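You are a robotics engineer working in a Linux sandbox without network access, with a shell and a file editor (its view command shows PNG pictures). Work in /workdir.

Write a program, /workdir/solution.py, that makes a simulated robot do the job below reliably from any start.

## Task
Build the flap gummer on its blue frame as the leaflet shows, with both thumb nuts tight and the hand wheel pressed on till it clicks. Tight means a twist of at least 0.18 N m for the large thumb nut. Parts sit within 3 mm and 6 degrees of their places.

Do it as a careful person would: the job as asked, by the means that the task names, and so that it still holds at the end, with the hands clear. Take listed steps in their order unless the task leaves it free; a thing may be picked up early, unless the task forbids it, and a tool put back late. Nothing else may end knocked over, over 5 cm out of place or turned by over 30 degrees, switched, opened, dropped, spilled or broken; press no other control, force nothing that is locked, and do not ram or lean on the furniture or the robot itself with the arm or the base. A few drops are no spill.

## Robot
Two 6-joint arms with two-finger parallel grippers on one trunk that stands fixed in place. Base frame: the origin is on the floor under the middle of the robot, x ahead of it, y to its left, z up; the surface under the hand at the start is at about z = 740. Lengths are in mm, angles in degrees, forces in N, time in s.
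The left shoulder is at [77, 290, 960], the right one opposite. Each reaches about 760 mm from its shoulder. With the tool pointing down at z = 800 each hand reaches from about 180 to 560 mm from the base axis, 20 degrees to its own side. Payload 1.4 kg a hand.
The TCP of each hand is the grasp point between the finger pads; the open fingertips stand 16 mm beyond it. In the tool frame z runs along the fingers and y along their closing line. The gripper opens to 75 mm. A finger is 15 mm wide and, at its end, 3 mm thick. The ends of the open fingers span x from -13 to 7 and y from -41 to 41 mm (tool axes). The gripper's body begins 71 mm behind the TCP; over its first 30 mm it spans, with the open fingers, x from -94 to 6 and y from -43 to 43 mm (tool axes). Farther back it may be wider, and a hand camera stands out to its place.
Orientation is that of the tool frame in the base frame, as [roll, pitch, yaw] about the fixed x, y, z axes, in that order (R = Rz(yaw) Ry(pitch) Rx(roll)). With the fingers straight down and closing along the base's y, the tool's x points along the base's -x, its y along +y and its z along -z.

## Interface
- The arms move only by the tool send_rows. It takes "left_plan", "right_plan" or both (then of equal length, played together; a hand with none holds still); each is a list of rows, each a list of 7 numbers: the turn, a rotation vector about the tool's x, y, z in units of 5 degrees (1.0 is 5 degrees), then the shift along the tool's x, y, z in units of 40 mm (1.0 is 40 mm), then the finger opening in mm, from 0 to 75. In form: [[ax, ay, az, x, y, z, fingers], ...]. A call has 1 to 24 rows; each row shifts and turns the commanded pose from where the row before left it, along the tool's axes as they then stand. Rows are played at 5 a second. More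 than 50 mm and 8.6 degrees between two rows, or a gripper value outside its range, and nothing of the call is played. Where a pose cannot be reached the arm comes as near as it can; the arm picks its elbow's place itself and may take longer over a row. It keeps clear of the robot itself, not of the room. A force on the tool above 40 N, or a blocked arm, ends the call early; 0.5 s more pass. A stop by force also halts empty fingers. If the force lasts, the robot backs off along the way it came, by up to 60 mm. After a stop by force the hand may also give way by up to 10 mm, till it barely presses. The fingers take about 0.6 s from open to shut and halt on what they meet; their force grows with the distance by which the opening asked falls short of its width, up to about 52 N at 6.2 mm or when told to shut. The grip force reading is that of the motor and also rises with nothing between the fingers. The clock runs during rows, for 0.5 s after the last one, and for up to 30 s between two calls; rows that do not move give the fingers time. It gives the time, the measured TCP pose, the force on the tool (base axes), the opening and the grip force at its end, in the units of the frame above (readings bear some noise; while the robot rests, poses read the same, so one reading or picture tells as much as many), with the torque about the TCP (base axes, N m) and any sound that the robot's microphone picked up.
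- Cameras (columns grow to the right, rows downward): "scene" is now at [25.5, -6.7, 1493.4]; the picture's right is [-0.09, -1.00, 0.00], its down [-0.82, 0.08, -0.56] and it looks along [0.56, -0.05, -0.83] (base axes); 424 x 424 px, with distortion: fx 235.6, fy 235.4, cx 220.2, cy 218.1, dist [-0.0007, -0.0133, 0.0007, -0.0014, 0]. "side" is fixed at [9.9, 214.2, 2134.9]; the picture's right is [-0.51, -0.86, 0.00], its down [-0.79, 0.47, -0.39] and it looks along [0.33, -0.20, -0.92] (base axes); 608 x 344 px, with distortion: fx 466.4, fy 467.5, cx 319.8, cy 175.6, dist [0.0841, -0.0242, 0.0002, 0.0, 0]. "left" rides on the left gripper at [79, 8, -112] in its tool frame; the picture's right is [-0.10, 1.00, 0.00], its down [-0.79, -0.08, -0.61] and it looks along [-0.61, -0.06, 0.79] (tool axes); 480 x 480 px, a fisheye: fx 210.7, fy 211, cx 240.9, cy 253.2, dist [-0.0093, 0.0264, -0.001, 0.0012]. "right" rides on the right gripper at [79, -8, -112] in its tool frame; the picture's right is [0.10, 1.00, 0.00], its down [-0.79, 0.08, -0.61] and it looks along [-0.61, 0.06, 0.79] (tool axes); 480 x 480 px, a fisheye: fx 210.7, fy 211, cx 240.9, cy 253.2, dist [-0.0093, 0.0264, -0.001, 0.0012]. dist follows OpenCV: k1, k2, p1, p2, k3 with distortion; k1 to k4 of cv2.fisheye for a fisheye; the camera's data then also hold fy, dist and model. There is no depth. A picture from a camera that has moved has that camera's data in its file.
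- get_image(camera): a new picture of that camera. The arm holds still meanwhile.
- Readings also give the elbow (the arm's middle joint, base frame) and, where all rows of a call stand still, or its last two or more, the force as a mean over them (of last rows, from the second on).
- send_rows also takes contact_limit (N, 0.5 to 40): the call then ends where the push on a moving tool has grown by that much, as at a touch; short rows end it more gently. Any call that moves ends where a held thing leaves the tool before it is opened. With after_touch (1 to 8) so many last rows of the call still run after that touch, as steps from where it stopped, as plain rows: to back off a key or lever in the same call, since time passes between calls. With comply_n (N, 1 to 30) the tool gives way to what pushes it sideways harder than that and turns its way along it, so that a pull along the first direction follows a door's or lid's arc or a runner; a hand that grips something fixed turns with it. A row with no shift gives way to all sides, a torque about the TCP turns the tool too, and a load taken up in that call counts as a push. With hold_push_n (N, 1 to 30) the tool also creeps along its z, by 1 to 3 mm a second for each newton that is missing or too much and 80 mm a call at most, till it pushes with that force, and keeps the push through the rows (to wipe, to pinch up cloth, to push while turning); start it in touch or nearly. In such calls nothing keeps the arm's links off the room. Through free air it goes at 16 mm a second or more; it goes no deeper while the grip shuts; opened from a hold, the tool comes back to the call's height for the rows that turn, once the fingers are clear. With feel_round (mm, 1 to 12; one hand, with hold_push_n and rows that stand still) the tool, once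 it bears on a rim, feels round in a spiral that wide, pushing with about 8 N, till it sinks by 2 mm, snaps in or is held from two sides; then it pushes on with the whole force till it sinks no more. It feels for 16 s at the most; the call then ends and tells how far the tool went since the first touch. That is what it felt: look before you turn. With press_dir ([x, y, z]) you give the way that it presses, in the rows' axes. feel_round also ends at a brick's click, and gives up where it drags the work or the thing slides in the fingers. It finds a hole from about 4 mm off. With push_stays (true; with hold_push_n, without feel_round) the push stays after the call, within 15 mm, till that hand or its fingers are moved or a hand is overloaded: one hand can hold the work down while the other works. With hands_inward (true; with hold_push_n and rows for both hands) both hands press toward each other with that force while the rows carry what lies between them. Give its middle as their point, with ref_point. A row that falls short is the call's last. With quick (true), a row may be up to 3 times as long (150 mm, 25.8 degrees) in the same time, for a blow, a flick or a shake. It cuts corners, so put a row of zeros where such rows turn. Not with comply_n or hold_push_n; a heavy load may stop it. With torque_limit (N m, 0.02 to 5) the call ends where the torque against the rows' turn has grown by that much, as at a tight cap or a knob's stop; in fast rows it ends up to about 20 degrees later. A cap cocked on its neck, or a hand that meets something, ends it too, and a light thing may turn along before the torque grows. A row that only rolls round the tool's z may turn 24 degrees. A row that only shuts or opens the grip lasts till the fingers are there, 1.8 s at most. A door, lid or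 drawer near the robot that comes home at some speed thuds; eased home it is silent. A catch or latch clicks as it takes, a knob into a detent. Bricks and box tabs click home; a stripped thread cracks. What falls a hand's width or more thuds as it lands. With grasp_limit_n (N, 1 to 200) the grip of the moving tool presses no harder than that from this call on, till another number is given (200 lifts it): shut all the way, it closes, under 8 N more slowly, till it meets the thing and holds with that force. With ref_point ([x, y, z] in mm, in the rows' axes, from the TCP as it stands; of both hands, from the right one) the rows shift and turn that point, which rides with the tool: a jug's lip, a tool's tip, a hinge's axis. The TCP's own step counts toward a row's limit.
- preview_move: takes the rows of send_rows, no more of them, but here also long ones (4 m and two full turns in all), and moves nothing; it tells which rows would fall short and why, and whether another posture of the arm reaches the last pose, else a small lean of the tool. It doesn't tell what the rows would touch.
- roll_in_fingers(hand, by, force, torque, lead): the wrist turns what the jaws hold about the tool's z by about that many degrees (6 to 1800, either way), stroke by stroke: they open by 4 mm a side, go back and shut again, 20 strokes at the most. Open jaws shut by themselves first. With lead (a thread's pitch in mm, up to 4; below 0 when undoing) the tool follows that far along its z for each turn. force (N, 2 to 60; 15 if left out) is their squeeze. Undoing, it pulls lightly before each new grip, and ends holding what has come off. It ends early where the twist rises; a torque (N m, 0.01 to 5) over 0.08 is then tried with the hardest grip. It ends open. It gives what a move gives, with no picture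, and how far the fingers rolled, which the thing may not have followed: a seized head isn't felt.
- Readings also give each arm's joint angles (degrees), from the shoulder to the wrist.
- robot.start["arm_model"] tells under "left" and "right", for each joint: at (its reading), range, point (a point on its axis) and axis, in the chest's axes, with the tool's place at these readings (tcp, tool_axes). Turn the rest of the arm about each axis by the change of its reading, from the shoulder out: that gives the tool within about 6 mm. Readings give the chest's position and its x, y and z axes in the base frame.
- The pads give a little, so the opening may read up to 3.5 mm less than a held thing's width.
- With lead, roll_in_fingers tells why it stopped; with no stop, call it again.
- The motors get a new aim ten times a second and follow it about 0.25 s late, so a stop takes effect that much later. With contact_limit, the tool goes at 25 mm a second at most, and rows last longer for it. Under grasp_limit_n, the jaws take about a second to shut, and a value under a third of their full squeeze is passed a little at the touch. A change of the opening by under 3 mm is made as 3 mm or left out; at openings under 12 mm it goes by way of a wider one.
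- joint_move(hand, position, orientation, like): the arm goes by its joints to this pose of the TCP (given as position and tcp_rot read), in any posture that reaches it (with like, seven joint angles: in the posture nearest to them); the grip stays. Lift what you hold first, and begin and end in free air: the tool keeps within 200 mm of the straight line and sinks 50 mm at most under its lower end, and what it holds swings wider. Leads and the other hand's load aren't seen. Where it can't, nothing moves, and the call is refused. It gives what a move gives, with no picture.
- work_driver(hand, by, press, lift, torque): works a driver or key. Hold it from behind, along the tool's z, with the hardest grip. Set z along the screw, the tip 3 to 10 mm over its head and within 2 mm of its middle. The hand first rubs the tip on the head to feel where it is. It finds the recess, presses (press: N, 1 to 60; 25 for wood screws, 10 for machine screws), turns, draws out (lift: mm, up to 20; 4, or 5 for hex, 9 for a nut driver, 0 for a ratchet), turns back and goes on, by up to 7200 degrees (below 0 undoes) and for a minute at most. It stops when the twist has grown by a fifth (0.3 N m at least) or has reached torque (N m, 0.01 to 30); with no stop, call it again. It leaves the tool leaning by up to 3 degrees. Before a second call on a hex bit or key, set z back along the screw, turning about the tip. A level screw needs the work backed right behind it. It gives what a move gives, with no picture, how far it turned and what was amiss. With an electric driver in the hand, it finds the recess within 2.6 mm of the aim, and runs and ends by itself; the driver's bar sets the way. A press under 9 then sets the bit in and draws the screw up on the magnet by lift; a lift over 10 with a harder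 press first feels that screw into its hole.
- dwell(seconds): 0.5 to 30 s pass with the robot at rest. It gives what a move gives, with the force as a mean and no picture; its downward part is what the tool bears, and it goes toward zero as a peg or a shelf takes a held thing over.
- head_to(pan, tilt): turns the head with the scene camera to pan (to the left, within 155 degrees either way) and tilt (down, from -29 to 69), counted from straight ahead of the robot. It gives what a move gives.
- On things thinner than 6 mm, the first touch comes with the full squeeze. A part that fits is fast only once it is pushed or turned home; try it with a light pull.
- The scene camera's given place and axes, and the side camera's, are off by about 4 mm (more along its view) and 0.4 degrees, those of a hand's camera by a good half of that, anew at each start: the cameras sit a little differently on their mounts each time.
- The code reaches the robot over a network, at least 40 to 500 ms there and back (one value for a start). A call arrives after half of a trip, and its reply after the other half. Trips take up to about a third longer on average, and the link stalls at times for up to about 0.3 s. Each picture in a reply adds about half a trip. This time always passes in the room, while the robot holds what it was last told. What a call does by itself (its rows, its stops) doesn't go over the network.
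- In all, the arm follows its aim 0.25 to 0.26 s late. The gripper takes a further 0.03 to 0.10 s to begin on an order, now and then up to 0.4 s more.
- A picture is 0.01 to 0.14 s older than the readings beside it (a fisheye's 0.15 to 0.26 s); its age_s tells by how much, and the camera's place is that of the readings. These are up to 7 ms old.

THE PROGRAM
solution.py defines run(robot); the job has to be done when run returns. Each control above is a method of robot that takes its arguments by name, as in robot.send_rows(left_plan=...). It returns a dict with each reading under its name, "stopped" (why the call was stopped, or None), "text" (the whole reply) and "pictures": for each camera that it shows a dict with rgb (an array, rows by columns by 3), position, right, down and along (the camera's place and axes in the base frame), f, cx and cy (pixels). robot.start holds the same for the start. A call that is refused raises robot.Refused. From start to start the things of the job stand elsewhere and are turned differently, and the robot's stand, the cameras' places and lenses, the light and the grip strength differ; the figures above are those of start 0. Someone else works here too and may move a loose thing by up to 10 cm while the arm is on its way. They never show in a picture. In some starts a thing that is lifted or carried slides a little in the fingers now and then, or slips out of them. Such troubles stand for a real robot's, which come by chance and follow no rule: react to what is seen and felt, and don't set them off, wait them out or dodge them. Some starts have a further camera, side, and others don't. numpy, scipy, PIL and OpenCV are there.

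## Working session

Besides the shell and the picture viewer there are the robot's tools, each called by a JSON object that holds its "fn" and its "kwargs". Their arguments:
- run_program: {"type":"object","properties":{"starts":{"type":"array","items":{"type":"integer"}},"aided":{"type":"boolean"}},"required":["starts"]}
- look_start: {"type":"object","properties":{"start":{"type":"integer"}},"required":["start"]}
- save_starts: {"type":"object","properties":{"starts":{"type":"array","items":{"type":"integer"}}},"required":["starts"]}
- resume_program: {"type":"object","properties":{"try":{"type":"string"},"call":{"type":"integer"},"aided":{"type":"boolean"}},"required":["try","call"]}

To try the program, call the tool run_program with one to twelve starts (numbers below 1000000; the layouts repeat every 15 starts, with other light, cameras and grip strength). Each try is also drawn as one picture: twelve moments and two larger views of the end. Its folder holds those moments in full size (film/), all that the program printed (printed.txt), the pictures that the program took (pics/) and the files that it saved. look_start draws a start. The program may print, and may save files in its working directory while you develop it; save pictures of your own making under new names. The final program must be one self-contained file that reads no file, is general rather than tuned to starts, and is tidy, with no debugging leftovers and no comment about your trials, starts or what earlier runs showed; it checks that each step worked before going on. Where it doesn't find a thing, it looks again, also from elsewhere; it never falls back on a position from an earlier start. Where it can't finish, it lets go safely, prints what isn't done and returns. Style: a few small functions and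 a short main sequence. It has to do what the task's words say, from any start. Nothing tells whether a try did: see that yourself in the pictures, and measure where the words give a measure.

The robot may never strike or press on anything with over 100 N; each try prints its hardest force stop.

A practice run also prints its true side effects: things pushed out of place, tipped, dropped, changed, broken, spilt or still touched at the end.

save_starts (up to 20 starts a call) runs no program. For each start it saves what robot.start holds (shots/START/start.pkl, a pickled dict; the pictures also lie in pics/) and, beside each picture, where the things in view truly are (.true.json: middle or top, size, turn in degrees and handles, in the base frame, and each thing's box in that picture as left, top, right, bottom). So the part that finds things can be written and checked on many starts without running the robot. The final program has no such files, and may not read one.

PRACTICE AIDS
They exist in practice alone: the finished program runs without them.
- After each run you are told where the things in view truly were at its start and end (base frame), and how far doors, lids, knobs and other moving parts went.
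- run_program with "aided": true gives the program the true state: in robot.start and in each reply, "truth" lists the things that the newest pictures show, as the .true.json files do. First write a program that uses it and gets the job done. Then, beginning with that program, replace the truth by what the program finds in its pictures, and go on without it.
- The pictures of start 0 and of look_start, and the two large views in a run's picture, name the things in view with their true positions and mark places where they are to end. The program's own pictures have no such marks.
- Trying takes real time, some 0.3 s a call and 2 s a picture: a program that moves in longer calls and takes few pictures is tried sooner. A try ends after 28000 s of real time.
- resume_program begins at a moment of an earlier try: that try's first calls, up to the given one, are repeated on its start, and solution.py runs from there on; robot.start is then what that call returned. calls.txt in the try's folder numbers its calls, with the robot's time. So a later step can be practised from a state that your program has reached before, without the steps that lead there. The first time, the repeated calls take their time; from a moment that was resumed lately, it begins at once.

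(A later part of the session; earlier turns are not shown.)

```bash
cd /workdir; cat src/c_vision.py src/d_arm.py
```

```text
# ---------------------------------------------------------------- seeing

def tint(rgb):
    light = rgb.mean(-1) + .2
    red, green, blue = np.moveaxis(rgb, -1, 0)
    return np.stack([(red - blue) / light, (green - (red + blue) / 2) / light, np.log(np.maximum(light, .1) / 1.2)], -1)


def cast(scene, rays):
    """Depth, colour and normal at which rays from the camera meet the scene: (shape, pose in the camera) pairs."""
    normals = np.vstack([shape.normals @ where[:3, :3].T for shape, where in scene]).astype(np.float32)
    offsets = np.concatenate([shape.offsets + shape.normals @ where[:3, :3].T @ where[:3, 3] for shape, where in scene])
    solids = [solid for shape, _ in scene for solid in shape.solids]
    first = np.cumsum([0] + [len(solid.offsets) for solid in solids[:-1]])
    slope = rays.astype(np.float32) @ normals.T + np.float32(1e-9)
    reach, far = (offsets - .03).astype(np.float32) / slope, np.float32(1e9)
    enter = np.where(slope < 0, reach, -far)
    near = np.maximum.reduceat(enter, first, 1)
    near[(near > np.minimum.reduceat(np.where(slope < 0, far, reach), first, 1)) | (near < 0)] = far
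    depth, colours = near.min(1), np.array([solid.colour for solid in solids])
    return depth, np.where(depth < far, colours[near.argmin(1)], 0), normals[(enter == depth[:, None]).argmax(1)]


class View:
    """A picture of a hand's fisheye camera, balanced on the grey gripper so that the bench is about 1, 1, 1."""

    def __init__(self, picture, hand):
        self.hand, self.joints = hand, hand.joints
        self.focal, self.centre = np.float32([(picture["f"], picture["fy"]), (picture["cx"], picture["cy"])])
        self.bend = np.float32([*picture["dist"][::-1], 1])
        self.gripper = Shape(*finger(-1, hand.gap, 1.2), *finger(1, hand.gap, 1.2), *PALM, step=50)
        grey = picture["rgb"][400:450, 215:265].mean((0, 1)) + 1
        self.white = 100 * grey / grey.mean() * [1.025, 1.01, .965]
        self.rgb = (picture["rgb"] / self.white).astype(np.float32)

    @property
    def pose(self):
        return self.hand.tool_at(self.joints) @ self.hand.mount

    def project(self, points):
        """Pixels of points in the camera's axes."""
        off = norm(points[..., :2])[..., None] + 1e-9
        angle = np.arctan2(off, points[..., 2:])
        return points[..., :2] / off * angle * np.polyval(self.bend, angle ** 2) * self.focal + self.centre

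    def rays(self, pixels):
        flat = (pixels - self.centre) / self.focal
        angle = off = norm(flat)[..., None] + 1e-9
        for _ in range(8):
            angle = off / np.polyval(self.bend, angle ** 2)
        return np.concatenate([flat / off * np.sin(angle), np.cos(angle)], -1)

    def inside(self, pixels):
        return ((pixels > 3) & (pixels < len(self.rgb) - 4)).all(-1) & (norm(pixels - self.centre) < 235)

    def hidden(self, pixels):
        """Whether the gripper covers these pixels."""
        mask = np.zeros(self.rgb.shape[:2], np.uint8)
        for solid in self.gripper.solids:
            for face in solid.faces:
                cv2.fillConvexPoly(mask, self.project(carry(inv(self.hand.mount), face)).round().astype(np.int32), 1)
        return cv2.remap(cv2.dilate(mask, np.ones((11, 11))), pixels.astype(np.float32), None, cv2.INTER_NEAREST) > 0

    def sample(self, pixels, smooth=cv2.INTER_LINEAR):
        return cv2.remap(self.rgb, pixels.astype(np.float32), None, smooth)

    def scene(self, shape, where, others):
        """The shape, the gripper and such other things as lie in line with the shape, in the camera's axes."""
        if others is None:
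            return [(shape, inv(self.pose) @ where)]
        scene = [(s, inv(self.pose) @ p) for s, p in [(shape, where), *[(o.shape, o.pose) for o in others]]]
        middles = np.array([carry(p, s.middle)[0] for s, p in scene])
        sizes = np.arcsin(np.minimum([s.radius for s, _ in scene] / norm(middles), 1))
        near = np.arccos(np.clip(unit(middles) @ unit(middles[0]), -1, 1)) < sizes + sizes[0]
        return [*itertools.compress(scene, near), (self.gripper, inv(self.hand.mount))]


class Edges:
    """The edges of a shape that should show in a view, and the steps of colour that are due across them."""

    def __init__(self, view, shape, where, others, most=800):
        scene = view.scene(shape, where, others)
        self.view, self.pose = view, scene[0][1]
        points, tangents, bevels = shape.outline(inv(self.pose)[:3, 3])
        seen = carry(self.pose, points)
        keep = np.flatnonzero(view.inside(view.project(seen)))
        keep = keep[np.linspace(0, len(keep) - 1, min(len(keep), most)).astype(int)]
        keep = keep[cast(scene, unit(seen[keep]))[0] > norm(seen[keep]) - 1 - 4 * bevels[keep]]
        if len(keep) < 8:
            raise Trouble("the thing is out of sight")
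        pixels = view.project(seen[keep])
        across = unit(view.project(seen[keep] + .1 * tangents[keep] @ self.pose[:3, :3].T) - pixels) @ [[0, 1], [-1, 0]]
        gap = (.9 + 95 * bevels[keep] / norm(seen[keep]))[:, None] * across
        (_, a, facing_a), (_, b, facing_b) = (cast(scene, view.rays(pixels + s * gap)) for s in BOTH)
        real = ((a != b) | ((facing_a * facing_b).sum(1) < .8)) & (a + b > 0) & (a != FINGER) & (b != FINGER)
        if real.sum() < 8:
            raise Trouble("the thing is hidden")
        self.points, self.pixels, self.across = points[keep[real]], pixels[real], across[real]
        step = np.nan_to_num(TINTS[b[real]] - TINTS[a[real]])
        hue = norm(step[:, :2])[:, None]
        self.due = np.where(hue > .3, step * [1, 1, 0] / (.4 * hue ** 2 + 1e-6), np.sign(step) * [0, 0, 6.5])
        self.worth = np.where(self.due.any(1), 1, .5)
        sorts = 64 * np.maximum(a, b)[real] + 4 * np.minimum(a, b)[real] + np.abs(tangents[keep[real]]).argmax(1)
        self.rarity = (np.bincount(sorts)[sorts] + 6.0) ** -.6

    def share(self, weights):
        """How much of the edges these weights stand for; each sort of edge has a say, however short it is."""
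        return self.rarity @ weights / (self.rarity @ self.worth + .5)

    def contrast(self, before, after):
        agree = np.clip(np.einsum("ijk,ik->ij", tint(after) - tint(before), self.due), 0, 1)
        step = norm(after - before) / (after + before + .6).mean(-1)
        return np.where(self.worth[:, None] < 1, .5, agree) * step ** 2 / (step ** 2 + .12 ** 2)

    def search(self, reach):
        """Lists the steps in the picture along each edge's normal, with their weights."""
        offsets = np.arange(-reach - 1.5, reach + 1.6, .5)
        lines = self.pixels[:, None] + offsets[:, None] * self.across[:, None]
        along = (self.across @ [[0, 1], [-1, 0]])[:, None]
        colours = sum(self.view.sample(lines + s * along, cv2.INTER_CUBIC) for s in (-.8, 0, .8)) / 3
        steps = norm(colours[:, 2:] - colours[:, :-2])
        a, b, c = steps[:, 1:-3], steps[:, 2:-2], steps[:, 3:-1]
        peak = (b > a) & (b >= c)
        self.offsets = offsets[3:-3] + peak * .25 * (a - c) / np.minimum(a - 2 * b + c, -1e-6)
        self.weights = peak * self.contrast(colours[:, :-6], colours[:, 6:])

    def match(self, moved, blur):
        weights = self.weights * np.exp(-(self.offsets - moved[:, None]) ** 2 / (2 * blur ** 2))
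        best = np.arange(len(moved)), weights.argmax(1)
        return self.offsets[best] - moved, weights[best]

    def slopes(self):
        """How far each edge moves in the picture when the shape turns or shifts in its own axes."""
        seen = carry(self.pose, self.points)
        slope = np.stack([((self.view.project(seen + .01 * axis) - self.pixels) * self.across).sum(1) * 100
                          for axis in self.pose[:3, :3].T], 1)
        return np.hstack([np.radians(np.cross(self.points, slope)), slope])

    def best_slide(self, reach):
        """The pixel of the edges' middle before and after the slide that lays them best on the picture, and a score."""
        stride = 1 + reach // 12
        slides = np.mgrid[-reach:reach + 1:stride, -reach:reach + 1:stride].reshape(2, -1).T
        sides = (self.view.sample((self.pixels + s * (.5 + .7 * stride) * self.across)[:, None] + slides) for s in BOTH)
        scores = self.share(self.contrast(*sides))
        return self.pixels.mean(0) + [(0, 0), slides[scores.argmax()]], scores.max()


def slide(view, shape, guess, reach, others=()):
    """Moves the shape level by up to about reach, to where its edges agree best with the picture."""
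    edges = Edges(view, shape, guess, others, 250)
    middle = carry(guess, edges.points.mean(0))[0] - view.pose[:3, 3]
    pixels, score = edges.best_slide(int(reach * view.focal[0] / norm(middle)) + 1)
    old, new = (ray * middle[2] / min(ray[2], -.1) for ray in view.rays(pixels) @ view.pose[:3, :3].T)
    return shift(*(new - old)[:2]) @ guess, score


class Fit:
    """A shape's pose as seen in a view, the share of its edges that were found, and how certain the pose is."""

    def __init__(self, view, where, share, certainty):
        self.view, self.in_camera, self.share, self.certainty = view, inv(view.pose) @ where, share, certainty

    @property
    def pose(self):
        return self.view.pose @ self.in_camera


def refine(view, shape, guess, spread, others=(), blurs=(3, 1.5, .8), start=None):
    """Lays the shape's edges on the picture. spread: how far off the guess may be, as turns and shifts in the
    shape's axes."""
    where, trust = guess if start is None else start, np.diag(1 / np.square(spread, dtype=float))
    for blur in blurs:
        edges = Edges(view, shape, where, others)
        edges.search(int(2 * blur + 1.5))
        slopes, strayed, change = edges.slopes(), difference(guess, where), np.zeros(6)
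        for narrowing in (1, 1, .8, .8, .6, .6, .6):
            errors, weights = edges.match(slopes @ change, blur * narrowing)
            pull = slopes.T * weights * min(4, 400 / len(weights))
            change += np.linalg.solve(pull @ slopes + trust, pull @ errors - trust @ (change + strayed))
        where = where @ nudge(change)
    return Fit(view, where, edges.share(edges.match(slopes @ change, 1)[1]), pull @ slopes)



# ---------------------------------------------------------------- arms

LOWEST = np.array([-145, -88, -72, -178, -80, -118.0])
HIGHEST = np.array([145, 118, 85, -2, 80, 118.0])
UPPER_ARM, FOREARM, WRIST, TOOL = np.array([(0, 0, 264), (245, 0, 60), (0, 0, -74), (-44, 0, -166.3)])
# For each joint: its stiffness in N mm a degree, the middle and half the width of the band of aims in which friction
# holds it, by how much it scatters in a small step, and by how many rows it trails the shoulder.
STIFFNESS = np.array([1750, 1900, 1900, 235, 235, 160])
SAG, SLACK = np.array([0, -.3, -.15, 0, 0, 0]), np.array([.33, 1.5, .85, 1.1, 1.1, .8])
SCATTER, LAG = np.array([.07, .25, .25, .14, .1, .12]), np.array([0, 0, 0, .6, .6, .6])


def links(side, joints):
    """The poses of elbow, wrist and tool for the joint angles of the left (side 1) or right (-1) arm."""
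    swing, shoulder, elbow, pitch, roll, spin = np.moveaxis(joints, -1, 0)
    elbow = (shift(60, 300 * side, 960) @ pose(about("z", swing)) @ pose(about("y", shoulder), (20, 0, 0))
             @ pose(about("y", elbow), UPPER_ARM))
    wrist = elbow @ pose(about("y", pitch), FOREARM)
    return elbow, wrist, wrist @ pose(about("x", roll) @ about("z", spin), WRIST) @ pose(DOWN, TOOL)


def inverse(side, tool):
    """The joint angles for one or many poses of the tool; out of reach, the elbow's goes beyond its range."""
    rotation = tool[..., :3, :3] @ DOWN
    x, y, z = np.moveaxis(tool[..., :3, 3] - rotation @ TOOL - [60, 300 * side, 960], -1, 0)
    swing = np.arctan2(y, x)
    cos, sin = np.cos(swing)[..., None], np.sin(swing)[..., None]
    ahead, aside = cos * rotation[..., 0, :] + sin * rotation[..., 1, :], cos * rotation[..., 1, :] - sin * rotation[..., 0, :]
    pitch = np.arctan2(ahead[..., 2], rotation[..., 2, 2])
    x, z, upper, fore = np.hypot(x, y) - 20 + 74 * np.sin(pitch), z + 74 * np.cos(pitch), norm(UPPER_ARM), norm(FOREARM)
    bend = np.arccos(np.clip((x * x + z * z - upper ** 2 - fore ** 2) / (2 * upper * fore), -1, 1))
    shoulder = np.arctan2(x, z) - np.arctan2(fore * np.sin(bend), upper + fore * np.cos(bend))
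    elbow = bend - np.arctan2(FOREARM[0], FOREARM[2])
    return np.degrees(np.stack([swing, shoulder, elbow, pitch - shoulder - elbow, -np.arcsin(aside[..., 2].clip(-1, 1)),
                                np.arctan2(aside[..., 0], aside[..., 1])], -1))


class Hand:
    """One arm with its gripper and camera. It is steered by its joint angles, which are soft and stick."""

    def __init__(self, robot, name):
        self.robot, self.name, self.side = robot, name, 1 if name == "left" else -1
        self.shoulder = np.array([60, 300 * self.side, 960])
        self.offsets, self.sag, self.slack = np.zeros(6), SAG, SLACK
        self.lead, self.opening, self.held = np.zeros(6), 75.0, None
        self.read(robot.start)
        self.aim = self.joints
        camera = robot.start["pictures"][name]
        axes = turn(rotvec(np.transpose([camera["right"], camera["down"], camera["along"]])))
        self.mount = inv(self.pose) @ pose(axes, camera["position"])

    def read(self, reply):
        name, side = self.name, self.side
        rough = np.delete(reply[name + "_joint angles"], 2) * [-side, 1, 1, 1, side, side] - [0, 0, 90, 90, 90 * side, 0]
        rotation = Rotation.from_euler("xyz", reply[name + "_tcp_rot"], degrees=True).as_matrix()
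        self.joints = np.clip(inverse(side, pose(rotation, reply[name + "_position"])), rough - .1, rough + .1)
        self.gap, self.reply = reply[name + "_width"], reply

    def tool_at(self, joints):
        return links(self.side, joints + self.offsets)[2]

    @property
    def pose(self):
        return self.tool_at(self.joints)

    def joints_for(self, tool):
        return inverse(self.side, tool) - self.offsets

    def margin(self, tool):
        """How far the joints stay from the ends of their ranges at these poses; the elbow's counts less."""
        joints = self.joints_for(tool)
        return (np.minimum(joints - LOWEST, HIGHEST - joints) * [1, 1, .5, 1, 1, 1]).min(-1)

    def nearest(self, tool):
        """The joint angles for a pose, which is leant outward as far as the reach demands."""
        axis = unit(np.cross(tool[:3, 3] - self.shoulder, UP))
        leant = pose(turn(np.outer(np.arange(0, 60, .5), axis)) @ tool[:3, :3], tool[:3, 3])
        return np.clip(self.joints_for(leant[np.minimum(self.margin(leant), 1.5).argmax()]), LOWEST, HIGHEST)

    def hull(self, joints, gap):
        """Points on fingers, gripper and forearm."""
        elbow, wrist, tool = links(self.side, joints + self.offsets)
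        under = [(x, y, z) for x, z in ((40, -35), (100, 15), (160, 25), (220, 20)) for y in (-25, 25)]
        motors = [(x, y, z) for x in (-95, -30, 35) for y in (-30, 30) for z in (-105, -30)]
        gripper = np.vstack([finger_points(round(gap)), HOUSING])
        return np.concatenate([carry(tool, gripper), carry(elbow, under), carry(wrist, motors)], -2)

    def slopes(self, joints, place):
        """How the tool turns, and how a place on it shifts, for a degree of each joint."""
        tools = self.tool_at(joints + np.eye(7, 6, -1) / 100)
        marks = tools @ inv(tools[0]) @ shift(*place)
        return difference(marks[0], marks[1:]) * 100

    def look(self):
        return View(self.robot.get_image(camera=self.name)["pictures"][self.name], self)

    def jump(self, joints):
        """Goes by the joints; afterwards the aim is known for certain."""
        goal = links(self.side, joints)[2]
        angles = Rotation.from_matrix(goal[:3, :3]).as_euler("xyz", degrees=True)
        self.read(self.robot.joint_move(hand=self.name, position=goal[:3, 3].tolist(), orientation=angles.tolist()))
        self.aim = joints

    def rows(self, aims):
        """The rows that lead the aim through these joint angles."""
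        rows = []
        for aim in np.clip(aims, LOWEST, HIGHEST):
            for count in itertools.count(1):
                poses = links(self.side, np.linspace(self.aim, aim, count + 1))[2]
                steps = difference(poses[:-1], poses[1:])
                if norm(steps[:, :3]).max() < 8.4 and norm(steps[:, 3:]).max() < 48:
                    break
            rows += [[*step.tolist(), float(self.opening)] for step in steps / [5, 5, 5, 40, 40, 40]]
            self.aim = aim
        return rows

    def play(self, aims):
        rows = self.rows(aims)
        for first in range(0, len(rows), 24):
            self.read(self.robot.send_rows(**{self.name + "_plan": rows[first:first + 24]}))
            if self.reply["stopped"] or "out of reach" in self.reply["text"]:
                reason = self.reply["stopped"] or "out of reach"
                self.jump(self.joints)
                raise Trouble(f"the {self.name} arm was stopped: {reason}")

    def give(self, joints, place, force, torque=(0, 0, 0)):
        """By how much the joints give way when the tool exerts a force at a place, and a torque in N mm."""
        slopes = self.slopes(joints, place)
        return (np.degrees(slopes[:, 3:]) @ force + slopes[:, :3] @ torque) / STIFFNESS

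    def bias(self, joints):
        """By how much the aim has to lead the joints to bear the arm and what it holds, and to push as intended."""
        if not self.held:
            return self.sag + self.lead
        place = (self.tool_at(joints) @ self.held.local)[:3, 3]
        return self.sag + self.lead + self.give(joints, place, UP * KINDS[self.held.kind].weight)

    def follow(self, path, free=True):
        """Drags the joints through these angles, then lets them rest in the middle of their friction. In free air,
        what they fall short by corrects the idea of that friction."""
        aims, start, stuck, way = [], self.joints, self.joints, np.zeros(6)
        for goal, speed in zip(path, np.gradient([start, *path, path[-1]], axis=0)[1:]):
            moving = np.abs(goal - stuck) > .08
            way, stuck = np.where(moving, np.sign(goal - stuck), way), np.where(moving, goal, stuck)
            rest = stuck + self.bias(stuck)
            aims.append(rest + way * self.slack + LAG * speed)
        self.play([*aims, *[rest + way * self.slack] * 2, rest])
        if free:
            short = np.clip(way * (stuck - self.joints), -.8, .8)
            short = np.where(np.abs(self.joints - start) < .1, np.maximum(short, .3 * SLACK * np.abs(way)), short)
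            self.slack = np.clip(self.slack + .4 * short, .7 * SLACK, 1.8 * SLACK)
            self.sag = np.clip(self.sag + .3 * short * way, SAG - SLACK, SAG + SLACK)

    def glide(self, path, pace=1.0, free=True):
        """Follows a path of joint angles with a soft start and stop; pace 1 is about 170 mm a second."""
        path = np.vstack([self.joints, *path])
        tools = self.tool_at(path)
        steps = difference(tools[:-1], tools[1:])
        gone = np.cumsum([0, *np.maximum(norm(steps[:, :3]) / 6.5, norm(steps[:, 3:]) / 34) + 1e-6]) / pace
        count = int(gone[-1] + min(4, 1 + 2 * gone[-1]))
        speeds = np.minimum(np.minimum(np.arange(count), np.arange(count)[::-1]) + .7, 3.5)
        times = np.cumsum(speeds) / speeds.sum() * gone[-1]
        self.follow(np.transpose([np.interp(times, gone, angles) for angles in path.T]), free)

    def way(self, start, goal):
        return [self.nearest(tool) for tool in line(start, goal)]

    def move(self, goal, pace=1.0, free=True):
        self.glide(self.way(self.pose, goal), pace, free)

    def grip(self, opening):
        rows, self.opening = 3 + int(abs(opening - self.gap) / 25), opening
        self.play([self.joints + self.bias(self.joints)] * rows)

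    def settle(self, goal, place, spread, dip=False, tries=6):
        """Brings the tool to a pose with as few joints as will do. spread: the turns and the shifts at a place
        that are tolerable. With dip the shoulder stays, so that the goal is reached later by that joint alone."""
        for _ in range(tries):
            here = carry(self.pose @ inv(goal), place)[0]
            error = np.r_[rotvec(goal @ inv(self.pose)), place - here] / spread
            slopes, choices = self.slopes(self.joints, here) / spread, []
            for moved in itertools.product((0, 1), (1,) if dip else (0, 1), *[(0, 1)] * 4):
                step = np.linalg.lstsq(slopes.T * moved, error, rcond=None)[0]
                noise = SCATTER * norm(slopes) * moved * [1, not dip, 1, 1, 1, 1]
                choices.append((norm(error - step @ slopes) ** 2 + noise @ noise + .2 * sum(moved), step))
            step = min(choices, key=lambda choice: choice[0])[1] * [1, not dip, 1, 1, 1, 1]
            if np.abs(step).max() < .08 or choices[0][0] < 1.2:
                return
            self.follow([self.joints + step + np.sign(step.round(3)) * .05])

    def dip(self, place, depth):
        """Lowers a place on the tool by the shoulder alone, which keeps the other joints' errors out of it."""
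        angle = -depth / self.slopes(self.joints, place)[1, 5]
        self.glide([self.joints + np.eye(6)[1] * angle], .1, False)
```

```bash
cd /workdir; cat src/f_planning.py src/g_handling.py
```

```text
# ---------------------------------------------------------------- planning

Grasp = collections.namedtuple("Grasp", "tool width cost")
Leg = collections.namedtuple("Leg", "hand grasp opening source target")
PAD = shift(2, 0, -9)
UPRIGHT_REACH = 436


def clearance(points, things):
    """How far each set of points keeps from the things and the robot's mount, which count as solid down to the bench."""
    gaps = np.full(points.shape[:-1], 25.0)
    for thing in [*things, Thing("mount", on_bench(0, 0, 0))]:
        shape, where, corners = thing.shape, thing.pose, thing.corners
        near = ((points > corners.min(0) - [25, 25, 200]) & (points < corners.max(0) + 25)).all(-1)
        if near.any():
            normals = shape.normals @ where[:3, :3].T
            offsets = shape.offsets + normals @ where[:3, 3] + 1e3 * (normals[:, 2] < -.3)
            outside = points[near].astype(np.float32) @ normals.T.astype(np.float32) - offsets.astype(np.float32)
            gaps[near] = np.minimum(gaps[near], np.maximum.reduceat(outside, shape.first, 1).min(1))
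    return gaps.min(-1)


@functools.lru_cache
def grasps(kind):
    """The ways to hold a part, with the tool's pose in the part's axes. Those at 45 degrees also suit a fallen part."""
    found, tip, size = [], finger(1, 0)[0].corners, SHAPES[kind].high
    flips = (0, 180) if KINDS[kind].period == 360 else (0,)
    tilts = (*range(-50, 51, 10), -45, 45, 53, 56, 59, *([-135, 135] if kind == "block" else []))
    for axis, width, height, lowest, reach in KINDS[kind].grips:
        half, usual = size[int(axis == "x")], axis == KINDS[kind].grips[0][0]
        for flip, tilt in itertools.product(flips, tilts):
            offs = {-reach: 5, reach: 5, 0: 0} | ({3 - half: 12} if tilt >= 50 and "roller" not in kind else {})
            for off, cost in offs.items():
                tool = pose(about("y", -tilt) @ DOWN, (off, 0, height)) @ PAD
                x, _, z = carry(tool, tip).T
                beyond = max(0, (x * np.sign(tilt)).max() - half + .5) * np.sign(tilt) * (tilt % 90 == 45)
                raised = max(0, lowest - z.min()) if abs(tilt) < 90 else min(0, size[2] - .5 - z.max())
                found.append(Grasp(pose(about("z", flip + 90 * (axis == "x"))) @ shift(-beyond, 0, raised) @ tool,
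                                   width, cost + 3 * (not usual)))
    return found


def strain(hand, tools, rise, steepest=62):
    """How awkward it is for an arm to take these poses and to rise straight up from them."""
    tilts = np.degrees(np.arccos(-tools[..., 2, 2].clip(-1, 1)))
    costs, able = np.full(tilts.shape, np.inf), tilts < steepest
    margins = np.minimum(hand.margin(tools[able]), hand.margin(shift(z=rise) @ tools[able]))
    costs[able] = np.where(margins > 1.5, 8 * np.exp(-np.abs(margins) / 8), np.inf)
    return costs + (tilts / 40) ** 2


def crowding(hand, tool, gap, things, least):
    """How near the hand comes to the things and the bench at this pose, as a cost."""
    hull = hand.hull(hand.joints_for(tool), gap)
    heights = hull[:, 2] - BENCH
    room = min(clearance(hull, things), np.where(norm(hull - tool[:3, 3]) < 60, 10 * heights + 20, heights - 1).min())
    return 5 * np.exp(-room / 3) if room > least else np.inf


class Station:
    """Places at which a part may rest, with what it costs to have each hand and grasp there. The fingers open by
    play on each side; at a place that is askew, they turn the part by that much as they shut."""

    def __init__(self, hands, kind, places, things, rise=30, play=8, least=2, askew=0, steepest=62):
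        self.hands, self.grasps, self.things, self.least = hands, grasps(kind), things, least
        self.poses = np.reshape(places, (-1, 1, 4, 4)) @ symmetries(kind)
        self.tools = self.poses[:, :, None] @ np.array([grasp.tool for grasp in self.grasps])
        askew = np.radians(np.abs(askew) + np.zeros(len(self.poses)))[:, None]
        widths = [grasp.width for grasp in self.grasps] / np.cos(askew) + 15 * np.tan(askew)
        self.openings = np.minimum(widths + 2 * play, 75)
        extra = np.where(widths < 68, 25 * askew, np.inf)[:, None]
        self.costs = np.array([strain(hand, self.tools, rise, steepest) + extra for hand in hands])
        self.checked = np.zeros(self.costs.shape, bool)

    def best(self):
        """The cost for each place and each pair of hand and grasp."""
        return np.hstack(self.costs.min(2))

    def check(self, place, pair):
        """Gives the part's best pose for this pair, and whether its cost already included the crowding."""
        side, grasp = divmod(pair, len(self.grasps))
        at = side, place, self.costs[side, place, :, grasp].argmin(), grasp
        known, self.checked[at] = self.checked[at], True
        if not known:
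            self.costs[at] += crowding(self.hands[side], self.tools[at[1:]], self.openings[place, grasp], self.things, self.least)
        return self.poses[at[1:3]], known


def route(*stations):
    """The cheapest way of a part through these stations, as its cost and its legs."""
    hands, ways = stations[0].hands, stations[0].grasps
    price = np.tile([grasp.cost for grasp in ways], len(hands)) + 8
    for _ in range(800):
        totals, choices = np.zeros(1), []
        for here, there in zip(stations, stations[1:]):
            holding = totals[:, None] + here.best() + price
            arriving = holding.min(0) + there.best()
            totals = arriving.min(1)
            choices.insert(0, (here, there, holding.argmin(0), arriving.argmin(1)))
        if not np.isfinite(totals.min()):
            break
        place, legs, sure = totals.argmin(), [], True
        for here, there, origins, pairs in choices:
            pair, (side, grasp) = pairs[place], divmod(pairs[place], len(ways))
            (target, a), (source, b) = there.check(place, pair), here.check(origins[pair], pair)
            place, sure = origins[pair], sure and a and b
            legs.insert(0, Leg(hands[side], ways[grasp], here.openings[place, grasp], source, target))
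        if sure:
            return totals.min(), legs
    return np.inf, []


def start_station(work, part):
    askew = [0] if "roller" in part.kind or not KINDS[part.kind].period else [0, -15, 15, -30, 30, -42, 42]
    places = pose(about("z", askew) @ part.pose[:3, :3], part.place)
    return Station(work.hands, part.kind, places, work.besides(part), askew=askew)


def seat_station(work, kind, where, things):
    """A part's seat; a nut needs a hand that stands upright over it and can turn all round."""
    rise = max(KINDS[kind].gates, default=0) + 12 + BENCH - where[..., 2, 3].max()
    station = Station(work.hands, kind, where, things, max(rise, 25), 3, -2, steepest=5 if kind == "nut" else 62)
    for hand, costs in zip(work.hands, station.costs):
        costs += np.inf if kind == "nut" and norm((where[:3, 3] - hand.shoulder)[:2]) > UPRIGHT_REACH + 20 else 0
    return station


def free_station(work, part, ways):
    """Free places on the bench at which a part may be set down in these stances."""
    bench, shape, places = work.bench, part.shape, []
    room = bench.room([*work.reserved, *(thing.corners for thing in work.besides(part))])
    reach = np.min([norm(bench.places - hand.shoulder[:2]) for hand in work.hands], 0)
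    merit = np.where(room > 20 + shape.high[:2].min(), np.minimum(room - shape.radius, 45) - np.abs(reach - 390) / 6, -np.inf)
    while len(places) < 36 and merit.max() > -150:
        places.append(bench.places.reshape(-1, 2)[merit.argmax()])
        merit[norm(bench.places - places[-1]) < 50] = -np.inf
    poses = [on_bench(*place, yaw) @ shift(z=-carry(way, shape.corners)[:, 2].min()) @ way
             for place in places for way in ways for yaw in range(0, KINDS[part.kind].period or 1, 30)]
    poses = [where for where in poses if bench.at(room, carry(where, shape.points[::5])).min() > 20]
    return Station(work.hands, part.kind, poses or [on_bench(2000, 0, 0)], work.besides(part))


def plan(work, part, goal, direct=True):
    """The cost and the legs that take a part to its goal, straight or by way of free places."""
    source = start_station(work, part)
    routes = [route(source, goal) if direct else (np.inf, [])]
    if routes[0][0] > 21 and "roller" not in part.kind:
        upright = free_station(work, part, stances(part.kind)[:1])
        first = free_station(work, part, stances(part.kind)[1:3]) if part.pose[2, 2] < -.5 else upright
        routes += [route(source, first, goal)]
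        routes += [route(source, first, upright, goal)] if routes[1][0] > 36 else []
    return min(routes, key=lambda item: item[0])


# ---------------------------------------------------------------- handling parts

class Work:
    """The robot's hands and what is known about the bench."""

    def __init__(self, robot):
        self.hands, self.frame = [Hand(robot, "left"), Hand(robot, "right")], Thing("frame", on_bench(0, 0, 0))
        self.things, self.bench, self.reserved, self.disturbed = [self.frame], None, [], False

    @property
    def mounted(self):
        return [thing for thing in self.things if thing.on is self.frame]

    @property
    def loose(self):
        return [thing for thing in self.besides(self.frame) if thing.kind in KINDS and not thing.on]

    def besides(self, *things):
        return [thing for thing in self.things if thing not in things]

    def in_frame(self, part):
        return (inv(self.frame.pose) @ part.pose)[:3, 3]


def lifted(tool, height):
    return shift(z=height - tool[2, 3]) @ tool


def park(work, hand):
    joints = np.array([60 * hand.side, -25, 15, -10, 0, 0.0])
    if np.abs(hand.joints - joints).max() > 8:
        cross(work, hand, hand.tool_at(joints))


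def travel(work, hand, goal):
    """Takes a hand up, over everything and down to a pose, once the other hand is out of the way."""
    park(work, work.hands[hand.side > 0])
    cross(work, hand, goal)


def cross(work, hand, goal):
    start, load = hand.pose, carry(hand.held.local, hand.held.shape.points[::9]) if hand.held else np.zeros((1, 3))
    for height in max(start[2, 3], goal[2, 3]) + np.arange(0, 260, 20):
        over = np.linspace(*(hand.nearest(lifted(tool, height)) for tool in (start, goal)), 24)
        points = np.hstack([hand.hull(over, max(hand.gap, hand.opening)), carry(hand.tool_at(over), load)])
        low, inner = points[points[..., 2] < BENCH + 150], hand.tool_at(over)[:, :2, 3]
        midway = (norm(low[:, :2] - inner[0]) > 130) & (norm(low[:, :2] - inner[-1]) > 130)
        if (clearance(points, work.besides(hand.held)).min() > 18 and points[..., 2].min() > BENCH + 50
                and not (work.bench and work.bench.at(work.bench.strange, low[midway]).any())):
            break
    hand.glide([*hand.way(start, lifted(start, height)), *over, *hand.way(lifted(goal, height), goal)])
    hand.jump(hand.aim)


def track(work, view, thing, spread, reach=0, guess=None):
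    """Fits a thing in a view near where it is thought to be."""
    kind, others = KINDS[thing.kind], work.besides(thing)
    guess, start = thing.pose if guess is None else guess, thing.pose
    spread = np.where(["roller" not in thing.kind, 1, kind.period, 1, 1, 1], spread, .01)
    try:
        if reach:
            guess = start = slide(view, thing.shape, guess, reach, others)[0]
        return refine(view, thing.shape, guess, spread, others, start=start)
    except Trouble:
        return Fit(view, guess, 0, None)


def see_frame(work, view, reach=0):
    frame = work.frame
    guess, fits = levelled("frame", frame.pose), []
    for wider, yaw in ((reach, 0), (10, 0), (25, 0), (25, -5), (25, 5)):
        fits.append(track(work, view, frame, [1, 1, 3, 5, 5, 4], wider, guess @ pose(about("z", yaw))))
        if fits[-1].share > .38:
            break
    fit = max(fits, key=lambda fit: fit.share)
    if fit.share < .27:
        raise Trouble("the frame is not where it was")
    frame.put(fit.pose)


def see_held(work, view):
    """Measures how the held part lies in the fingers, which leave it free only along their pads."""
    hand, part = view.hand, view.hand.held
    closing, start, fits = np.abs(part.local[1, :3]), part.local, []
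    for tilt, x, z in ((0, 0, 0), (0, -5, 0), (0, 5, 0), (0, 0, 5), (-12, 0, 0), (12, 0, 0)):
        part.local = inv(PAD) @ pose(about("y", tilt), (x, 0, z)) @ PAD @ start
        fits.append(track(work, view, part, np.r_[.7 + 3 * closing, 3 - 2.6 * closing]))
        if fits[0].share > .48:
            break
    fit = max(fits, key=lambda fit: fit.share + .04 * (fit is fits[0]))
    part.put(fit.pose, hand)
    if fit.share < .25:
        part.local = start
        raise Trouble(f"the {part.kind} is not in the fingers as it was")


def see_lying(work, hand, part, reach):
    """Measures where a part lies, and which way round."""
    view, flips = hand.look(), (0, 180) if KINDS[part.kind].period == 360 and reach > 9 else (0,)
    spread = in_axes(part.pose, [1, 1, 6, reach / 2 + 1, reach / 2 + 1, 2.5])
    fit = max((track(work, view, part, spread, reach, pose(about("z", flip) @ part.pose[:3, :3], part.place)) for flip in flips),
              key=lambda fit: fit.share)
    if fit.share < .33:
        raise Trouble(f"the {part.kind} is not where it was")
    part.put(fit.pose)


def pick(work, part, leg):
    """Takes a part up, unless it turns out to lie so differently that a new plan is due."""
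    hand, grasp, expected = leg.hand, leg.grasp, part.pose
    approach = inv(part.pose) @ leg.source @ grasp.tool

    def goal():
        return pose((levelled(part.kind, part.pose) @ approach)[:3, :3], (part.pose @ approach)[:3, 3])

    hand.opening = 75
    travel(work, hand, shift(z=75) @ goal())
    see_lying(work, hand, part, 20)
    off = difference(expected, part.pose)
    if norm(off[:3]) > 12 or norm(off[3:]) > 15 or hand.margin(goal()) < .5:
        part.put(levelled(part.kind, part.pose))
        return False
    hand.opening = next((gap for gap in range(min(75, round(grasp.width) + 36), int(leg.opening), -6)
                         if clearance(carry(goal(), finger_points(gap)), work.besides(part)) > 8), leg.opening)
    hand.move(shift(z=part.corners[:, 2].max() + 22 - goal()[2, 3]) @ goal(), .6)
    see_lying(work, hand, part, 0)
    hand.move(goal(), .3)
    hand.settle(goal(), goal()[:3, 3], np.array([2, 2, 2, 1.5, 1.5, 1.2]), tries=3)
    off = difference(hand.pose, goal()) * [0, 1, 0, 1, 0, 1]
    hand.grip(0)
    if abs(hand.gap - grasp.width + 1) > 3.5:
        raise Trouble(f"the fingers did not get the {part.kind}")
    hand.held = part
    part.put(hand.pose @ nudge(off) @ inv(grasp.tool), hand)
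    hand.move(shift(z=35) @ hand.pose, .6)
    return True


def holding(hand, where):
    """The tool's pose that brings the held part to where."""
    return where @ inv(hand.held.local)


def let_go(hand, on=None, play=5, away=40 * UP):
    part, hand.held = hand.held, None
    part.put(part.pose, on)
    hand.grip(min(75, hand.gap + 2 * play))
    hand.move(shift(*away) @ hand.pose, .5, False)


def lower(hand, goal, free=True):
    """Goes to a pose in short stages, each of which makes up for the error of the one before."""
    for stage in line(hand.pose, goal, 24):
        hand.move(stage, .3, free)


def set_down(work, hand, where):
    part = hand.held
    travel(work, hand, holding(hand, shift(z=30) @ where))
    with contextlib.suppress(Trouble):
        see_held(work, hand.look())
    lower(hand, holding(hand, shift(z=8) @ where))
    hand.move(holding(hand, shift(z=-3) @ where), .2, False)
    let_go(hand, play=8)
    part.put(levelled(part.kind, part.pose))


def line_up(work, hand, where, dip):
    """Brings the held part to a pose in the frame's axes, by what the camera sees of both."""
    turns = min(1.5, 45 / hand.held.shape.radius)
    for _ in range(2):
        view, before = hand.look(), hand.joints
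        see_held(work, view)
        see_frame(work, view)
        goal = work.frame.pose @ where
        hand.settle(holding(hand, goal), goal[:3, 3], np.array([1.2, 1.2, turns, .6, .6, .6]), dip, 4)
        if np.abs(hand.joints - before).max() < .7:
            break


def enter(work, hand, seat, gate, depth=4):
    """Lines the held part up over the mouth of a fit and lowers it in; tries to either side if it catches."""
    part, mouth = hand.held, shift(z=gate - seat[2, 3]) @ seat
    for x, y in ((0, 0), (0, 0), (.9, 0), (-.9, 0), (0, 1.3), (0, -1.3), (1.7, 0), (-1.7, 0)):
        lower(hand, holding(hand, work.frame.pose @ shift(z=7) @ mouth))
        line_up(work, hand, shift(x, y) @ mouth, True)
        hand.dip(part.place, work.in_frame(part)[2] - gate + 10)
        if work.in_frame(part)[2] < max(gate - depth, seat[2, 3] + 2.5):
            return
    raise Trouble(f"the {part.kind} does not go in")


def arrive(work, hand, where):
    """Brings the held part to a pose in the frame's axes, from afar."""
    travel(work, hand, holding(hand, work.frame.pose @ where))
    view = hand.look()
    see_held(work, view)
    see_frame(work, view, 12)


def mount(work, hand, seat):
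    """Lowers the held part to its seat and lets go of it."""
    part, frame = hand.held, work.frame
    gates, level = KINDS[part.kind].gates, seat[2, 3]
    arrive(work, hand, shift(z=gates[0] + 30 - level) @ seat)
    for gate in gates:
        enter(work, hand, seat, gate)
    for _ in range(3):
        lower(hand, holding(hand, frame.pose @ shift(z=-5) @ seat), False)
        if work.in_frame(part)[2] < level + 2.5:
            return let_go(hand, frame, 3.5, (gates[0] + 15 - level) * UP)
        line_up(work, hand, shift(z=work.in_frame(part)[2] + 1 - level) @ seat, False)
    raise Trouble(f"the {part.kind} sticks on its way down")


def seated(work, hand, part, seat):
    """Looks whether a part sits at its seat."""
    part.put(work.frame.pose @ seat, work.frame)
    view = hand.look()
    see_frame(work, view)
    fit = track(work, view, part, [2, 2, 2, 2, 2, 2])
    off = difference(part.pose, fit.pose)
    return fit.share > .22 and norm(off[:3]) < 6 and norm(off[3:]) < 6
```

```bash
cd /workdir; cat src/h_survey.py src/i_frame.py src/j_fasten.py src/k_main.py
```

```text
# ---------------------------------------------------------------- looking over the bench

# Where the left hand looks from, and mirrored the right: swing and reach from the shoulder, tilt and turn of the tool.
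TOUR = [(110, 340, 15, 0), (90, 300, 5, -20), (75, 440, 30, 0), (50, 330, 10, 30), (40, 470, 35, -10), (15, 330, 10, 0),
        (10, 480, 35, 45), (-10, 330, 5, 50), (-20, 480, 40, -10), (-25, 400, 20, -60), (-45, 470, 40, 20), (-55, 330, 10, -30)]


def glance(work, hand, swing, reach, tilt, spin):
    """A view from high over the bench."""
    around = about("z", swing)
    travel(work, hand, pose(around @ about("z", spin) @ about("y", -tilt) @ DOWN, hand.shoulder + around @ [reach, 0, -35]))
    return hand.look()


def look_at(work, place):
    """Views of a place from two sides, by the nearer hand."""
    hand = min(work.hands, key=lambda hand: norm(hand.shoulder - place))
    x, y, _ = place - hand.shoulder
    swing, reach = np.degrees(np.arctan2(y, x)), np.clip(np.hypot(x, y) - 40, 260, 570)
    return [glance(work, hand, swing + s * 2500 / reach, reach, (reach - 260) / 7, -s * 25) for s in BOTH]


def find_frame(work, views):
    """Finds the frame, and with its help the errors of the arms."""
    for hand in work.hands:
        align_camera(hand, [view for view in views if view.hand is hand][:8])
    fits = frame_fits(views, work.mounted)
    work.frame.put(levelled("frame", fits[0].pose))
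    calibrate(work.hands, [(work.frame, fits)])
    return [(work.frame, fits)]


def look_closer(work, tops, found):
    """Goes through the weak sightings and the unexplained spots for what is still missing."""
    bench, ways = work.bench, {kind: stances(kind)[:None if work.disturbed else 1] for kind in KINDS}
    work.things = things = work.besides(*[part for part in work.loose if part.shape.radius < 45 and bench.around(part.corners) < .7])
    found = found + [identify(tops, kind, place, things, ways[kind])
                     for kind in KINDS if missing(things, kind) for place in bench.spots(tops, things)]
    tried, visited = [], [np.zeros(3)]
    for support, kind, fits in sorted(found, key=lambda item: -item[0]):
        new = newcomer(things, kind, fits)
        if new and support > .15 and len(visited) < 8 and min(norm(hand.shoulder - new.place) for hand in work.hands) < 840:
            if norm(visited - new.place).min() > 60:
                visited.append(new.place)
                tops += [TopView(view) for view in look_at(work, new.place)]
            share, _, fits = identify(tops, kind, new.place, things, ways[kind])
            tried.append((share * min(1, bench.around(new.corners) + .3) ** 2, kind, fits))
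            add_things(things, tried, .42)
    add_things(things, tried, .3)


def survey(work):
    """Looks over the whole bench and finds all that is not yet mounted."""
    views = []
    for hand in work.hands:
        hand.opening = 75
        views += [glance(work, hand, swing * hand.side, reach, tilt, spin * hand.side) for swing, reach, tilt, spin in TOUR]
    seen, tops = find_frame(work, views), [TopView(view) for view in views]
    work.things, work.bench = work.besides(*work.loose), Bench(tops, work.frame)
    things = work.things
    found = sightings(tops, work.bench, [kind for kind in KINDS if missing(things, kind) and kind != "brass roller"], things)
    calibrate(work.hands, seen + add_things(things, found, .45) + add_furniture(tops, things))
    work.bench.account_for(tops, things)
    look_closer(work, tops, found)
    add_furniture(tops, work.things)
    work.bench.account_for(tops, work.things)


def search(work, kind, place):
    """Looks for a lost part around a place, and failing that all over the bench."""
    work.disturbed = True
    tops = [TopView(view) for view in look_at(work, place)]
    places = [spot for spot in work.bench.spots(tops, work.things) if norm((spot - place)[:2]) < 220]
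    found = [identify(tops, kind, spot, work.things, stances(kind)) for spot in places]
    if not add_things(work.things, found + sightings(tops, work.bench, [kind], work.things), .38):
        survey(work)


# ---------------------------------------------------------------- bringing the frame within reach

OUTLINE = np.array([(x, y, 0) for x in range(-105, 106, 15) for y in range(-70, 71, 14) if abs(x) == 105 or abs(y) == 70])
# The room that the hand wheel needs, and the friction of the frame on the bench: its force and its lever.
APRON = np.mgrid[105:171:13, -25:56:16, 0:1].reshape(3, -1).T
DRAG, LEVER = 20.0, 100.0


def way_to(start, site):
    """The frame's poses on its way to a site; it turns only when it has left its neighbours behind."""
    via = shift(*.35 * (site - start)[:3, 3]) @ start
    return np.array([start, *line(start, via, 16), *line(via, site, 16)])


def swept(path, margin):
    """The frame's corners along a path, and with a margin at its end."""
    return [*carry(path, OUTLINE), carry(path[-1], OUTLINE + margin * np.sign(OUTLINE)), carry(path[-1], APRON)]


def in_the_way(work, path):
    chart = work.bench.covered(swept(path, 14), 12)
    return [part for part in work.loose if part.kind not in ("brass roller", "red roller", "table")
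            and work.bench.at(chart, part.corners).any()]


def choose_site(work):
    """The way to the place on the bench at which the frame is best put together."""
    bench, start, seats = work.bench, levelled("frame", work.frame.pose), dict(STEPS)
    x, y, yaw = np.mgrid[-300:61:12, -320:321:20, -180:181:15].reshape(3, -1)
    sites = pose(about("z", yaw) @ start[:3, :3], start[:3, 3] + np.c_[x, y, 0 * x])
    studs = carry(sites, [seat[:3, 3] for kind, seat in STEPS if kind == "nut"])
    reach = np.min([norm((studs - hand.shoulder)[..., :2]) for hand in work.hands], 0).max(1)
    fixed = [thing.corners for thing in work.things if thing.kind in ("rack", "rest", "table")]
    room, margins = bench.room(fixed, False), bench.at(bench.room(fixed), carry(sites, OUTLINE)).min(1)
    costs = (np.hypot(x, y) / 25 + np.abs(yaw) / 12 + 5 * ((x != 0) | (y != 0) | (yaw != 0))
             + np.maximum(reach - UPRIGHT_REACH + 12, 0) / 1.5 + np.where(margins > 3, np.maximum(30 - margins, 0) / 5, np.inf))
    least, likely, best = min(8, bench.at(room, carry(start, OUTLINE)).min()), np.argsort(costs)[:3000], (np.inf, start[None])
    costs[likely] += np.hstack([2 * seat_station(work, "wheel", sites[some] @ seats["wheel"], []).best().min(1)
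                                for some in np.array_split(likely, 30)])
    for i in likely[np.argsort(costs[likely])]:
        path = way_to(start, sites[i])
        if costs[i] < best[0] and bench.at(room, carry(path, OUTLINE)).min() >= least:
            cost = costs[i] + 2.5 * len(in_the_way(work, path))
            if cost < best[0]:
                best = min(best, (cost + hindrance(work, sites[i]), path), key=lambda item: item[0])
    return best[1]


def hindrance(work, site):
    """What the rollers, which cannot be set down on the way, and the hand wheel cost beyond the least with the frame here."""
    seats, frame = dict(STEPS), [Thing("frame", site)]
    wheel = seat_station(work, "wheel", site @ shift(20) @ seats["wheel"], frame)
    routes = [route(wheel, wheel), *[route(start_station(work, part), seat_station(work, part.kind, site @ seats[part.kind], frame))
                                     for part in work.loose if "roller" in part.kind]]
    return sum(np.clip(cost - 15, 0, 200) for cost, _ in routes)


def best_handle(work, path):
    """The hand and the hold across two posts that take the frame farthest along a path, and how many poses far."""
    choices, others = [], work.besides(work.frame)
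    for hand, end, flip, lean, tilt in itertools.product(work.hands, BOTH, (0, 180), (0, -8, 8, -16, 16), range(-30, 46, 15)):
        handle = pose(about("z", flip) @ about("x", lean) @ about("y", -tilt) @ DOWN, (90 * end, 15.4, 92)) @ PAD
        costs = strain(hand, path @ handle, 30)
        count = np.argmin([*np.isfinite(costs), False])
        if count > 1:
            choices.append((2 * (len(path) - count) + costs[:count].max() + (lean / 6) ** 2, count, hand, handle))
    for _, count, hand, handle in sorted(choices, key=lambda choice: choice[0]):
        if all(np.isfinite(crowding(hand, where @ handle, 75, others, 5)) for where in path[:count:2]):
            return hand, handle, count
    raise Trouble("the frame is out of reach")


def take_frame(work, hand, handle):
    hand.opening = 75
    travel(work, hand, shift(z=85) @ work.frame.pose @ handle)
    see_frame(work, hand.look(), 20)
    hand.move(shift(z=45) @ work.frame.pose @ handle, .5)
    see_frame(work, hand.look())
    goal = work.frame.pose @ handle
    lower(hand, goal)
    hand.settle(goal, goal[:3, 3], np.array([2, 2, 2, 2, 2, 3]), tries=3)
    hand.grip(0)
    if not 54 < hand.gap < 68:
        raise Trouble("the fingers did not get the frame")


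def drag(work, hand, path):
    """Slides the gripped frame along a path, leading the soft joints by what the friction takes."""
    frame, learned = work.frame, np.zeros(6)
    hold = inv(path[0]) @ hand.pose
    for before, after in zip(path, path[1:]):
        joints, step = hand.nearest(after @ hold), np.r_[(after - before)[:3, 3], LEVER * np.radians(difference(before, after)[2])]
        pull = DRAG * unit(step)
        hand.lead = learned + hand.give(joints, after[:3, 3] + 50 * UP, pull[:3], LEVER * pull[3] * UP)
        hand.glide([joints], .3, False)
        learned = np.clip(learned + .4 * (joints - hand.joints), -6, 6)
        frame.put(levelled("frame", hand.pose @ inv(hold)))
        if abs(hand.gap - 61) > 9:
            raise Trouble("the frame slid in the fingers")


def release(hand, away=50 * UP):
    """Stops pushing, opens the fingers and takes them away."""
    hand.lead, hand.held = np.zeros(6), None
    hand.grip(hand.opening)
    hand.grip(min(75, hand.gap + 16))
    hand.move(shift(*away) @ hand.pose, .5, False)


def bring_frame(work):
    """Clears a way and slides the frame to where both hands can work on it."""
    for _ in range(6):
        path = choose_site(work)
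        if norm(difference(path[0], path[-1])) < 1:
            break
        work.reserved = swept(path, 25)
        for part in sorted(in_the_way(work, path), key=lambda part: norm(part.place)):
            deliver(work, part.kind, path[-1] @ dict(STEPS)[part.kind], part)
        hand, handle, count = best_handle(work, path)
        with contextlib.suppress(Trouble):
            take_frame(work, hand, handle)
            drag(work, hand, path[:count] @ inv(path[0]) @ levelled("frame", work.frame.pose))
        release(hand, 70 * UP)
        see_frame(work, hand.look(), 20)
    work.reserved = swept(work.frame.pose[None], 25)


# ---------------------------------------------------------------- thumb nuts and hand wheel

def screw_on(work, hand, seat):
    raise Trouble("no nuts yet")


def press_on(work, hand, seat):
    """Slides the held hand wheel on to the roller's shaft and presses till it clicks."""
    wheel, frame = hand.held, work.frame
    arrive(work, hand, shift(32, 0, 12) @ seat)
    for y, z in ((0, 0), (0, 0), (0, 1.3), (0, -1.3), (1.3, 0), (-1.3, 0)):
        hand.lead = np.zeros(6)
        lower(hand, holding(hand, frame.pose @ shift(19) @ seat))
        line_up(work, hand, shift(18, y, z) @ seat, False)
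        for force in (0, 4, 8, 12, 16, 20, 25, 30):
            out = work.in_frame(wheel)[0] - seat[0, 3]
            if force > 4 and out > 11:
                break
            goal = holding(hand, frame.pose @ shift(max(out - 9, -3)) @ seat)
            hand.lead = hand.give(hand.joints, wheel.place, -force * frame.pose[:3, 0])
            hand.move(goal, .1, False)
            if "click" in hand.reply["text"]:
                hand.lead = np.zeros(6)
                hand.grip(0)
                return let_go(hand, frame, 8, frame.pose[:3, :3] @ [30, 0, 30])
    raise Trouble("the hand wheel does not click")


# ---------------------------------------------------------------- the job

def recover(work, part, leg):
    """After a mishap: puts a part that is still held back where it came from, or else looks for it."""
    hand, place = leg.hand, part.place
    hand.lead = np.zeros(6)
    if hand.held and abs(hand.gap - leg.grasp.width) < 5:
        with contextlib.suppress(Trouble):
            hand.move(shift(z=max(0, BENCH + 150 - part.corners[:, 2].min())) @ hand.pose, .5, False)
            return set_down(work, hand, leg.source)
    release(hand)
    work.things.remove(part)
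    search(work, part.kind, place)


def deliver(work, kind, seat, aside=None):
    """Takes a part of a kind to a seat. A part that is named is only set aside, to where that is easy later."""
    for _ in range(12):
        parts = [part for part in work.loose if part.kind == kind and aside in (None, part)]
        if not parts:
            if aside:
                return
            survey(work)
            continue
        where = seat if aside else work.frame.pose @ seat
        plans = [plan(work, part, seat_station(work, kind, where, [] if aside else work.besides(part)), not aside) for part in parts]
        (_, legs), part = min(zip(plans, parts), key=lambda item: item[0][0])
        if not legs:
            raise Trouble(f"the {kind} is out of reach")
        leg = legs[0]
        try:
            if not pick(work, part, leg):
                continue
            if len(legs) > 1:
                set_down(work, leg.hand, leg.target)
                if aside:
                    return
                continue
            fitted = seat @ inv(where) @ leg.target
            {"nut": screw_on, "wheel": press_on}.get(kind, mount)(work, leg.hand, fitted)
            if not seated(work, leg.hand, part, fitted):
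                raise Trouble(f"the {kind} does not sit at its place")
            return
        except Trouble as trouble:
            print(f"{trouble}; trying again")
            recover(work, part, leg)
    raise Trouble(f"the {kind} could not be fitted")
```

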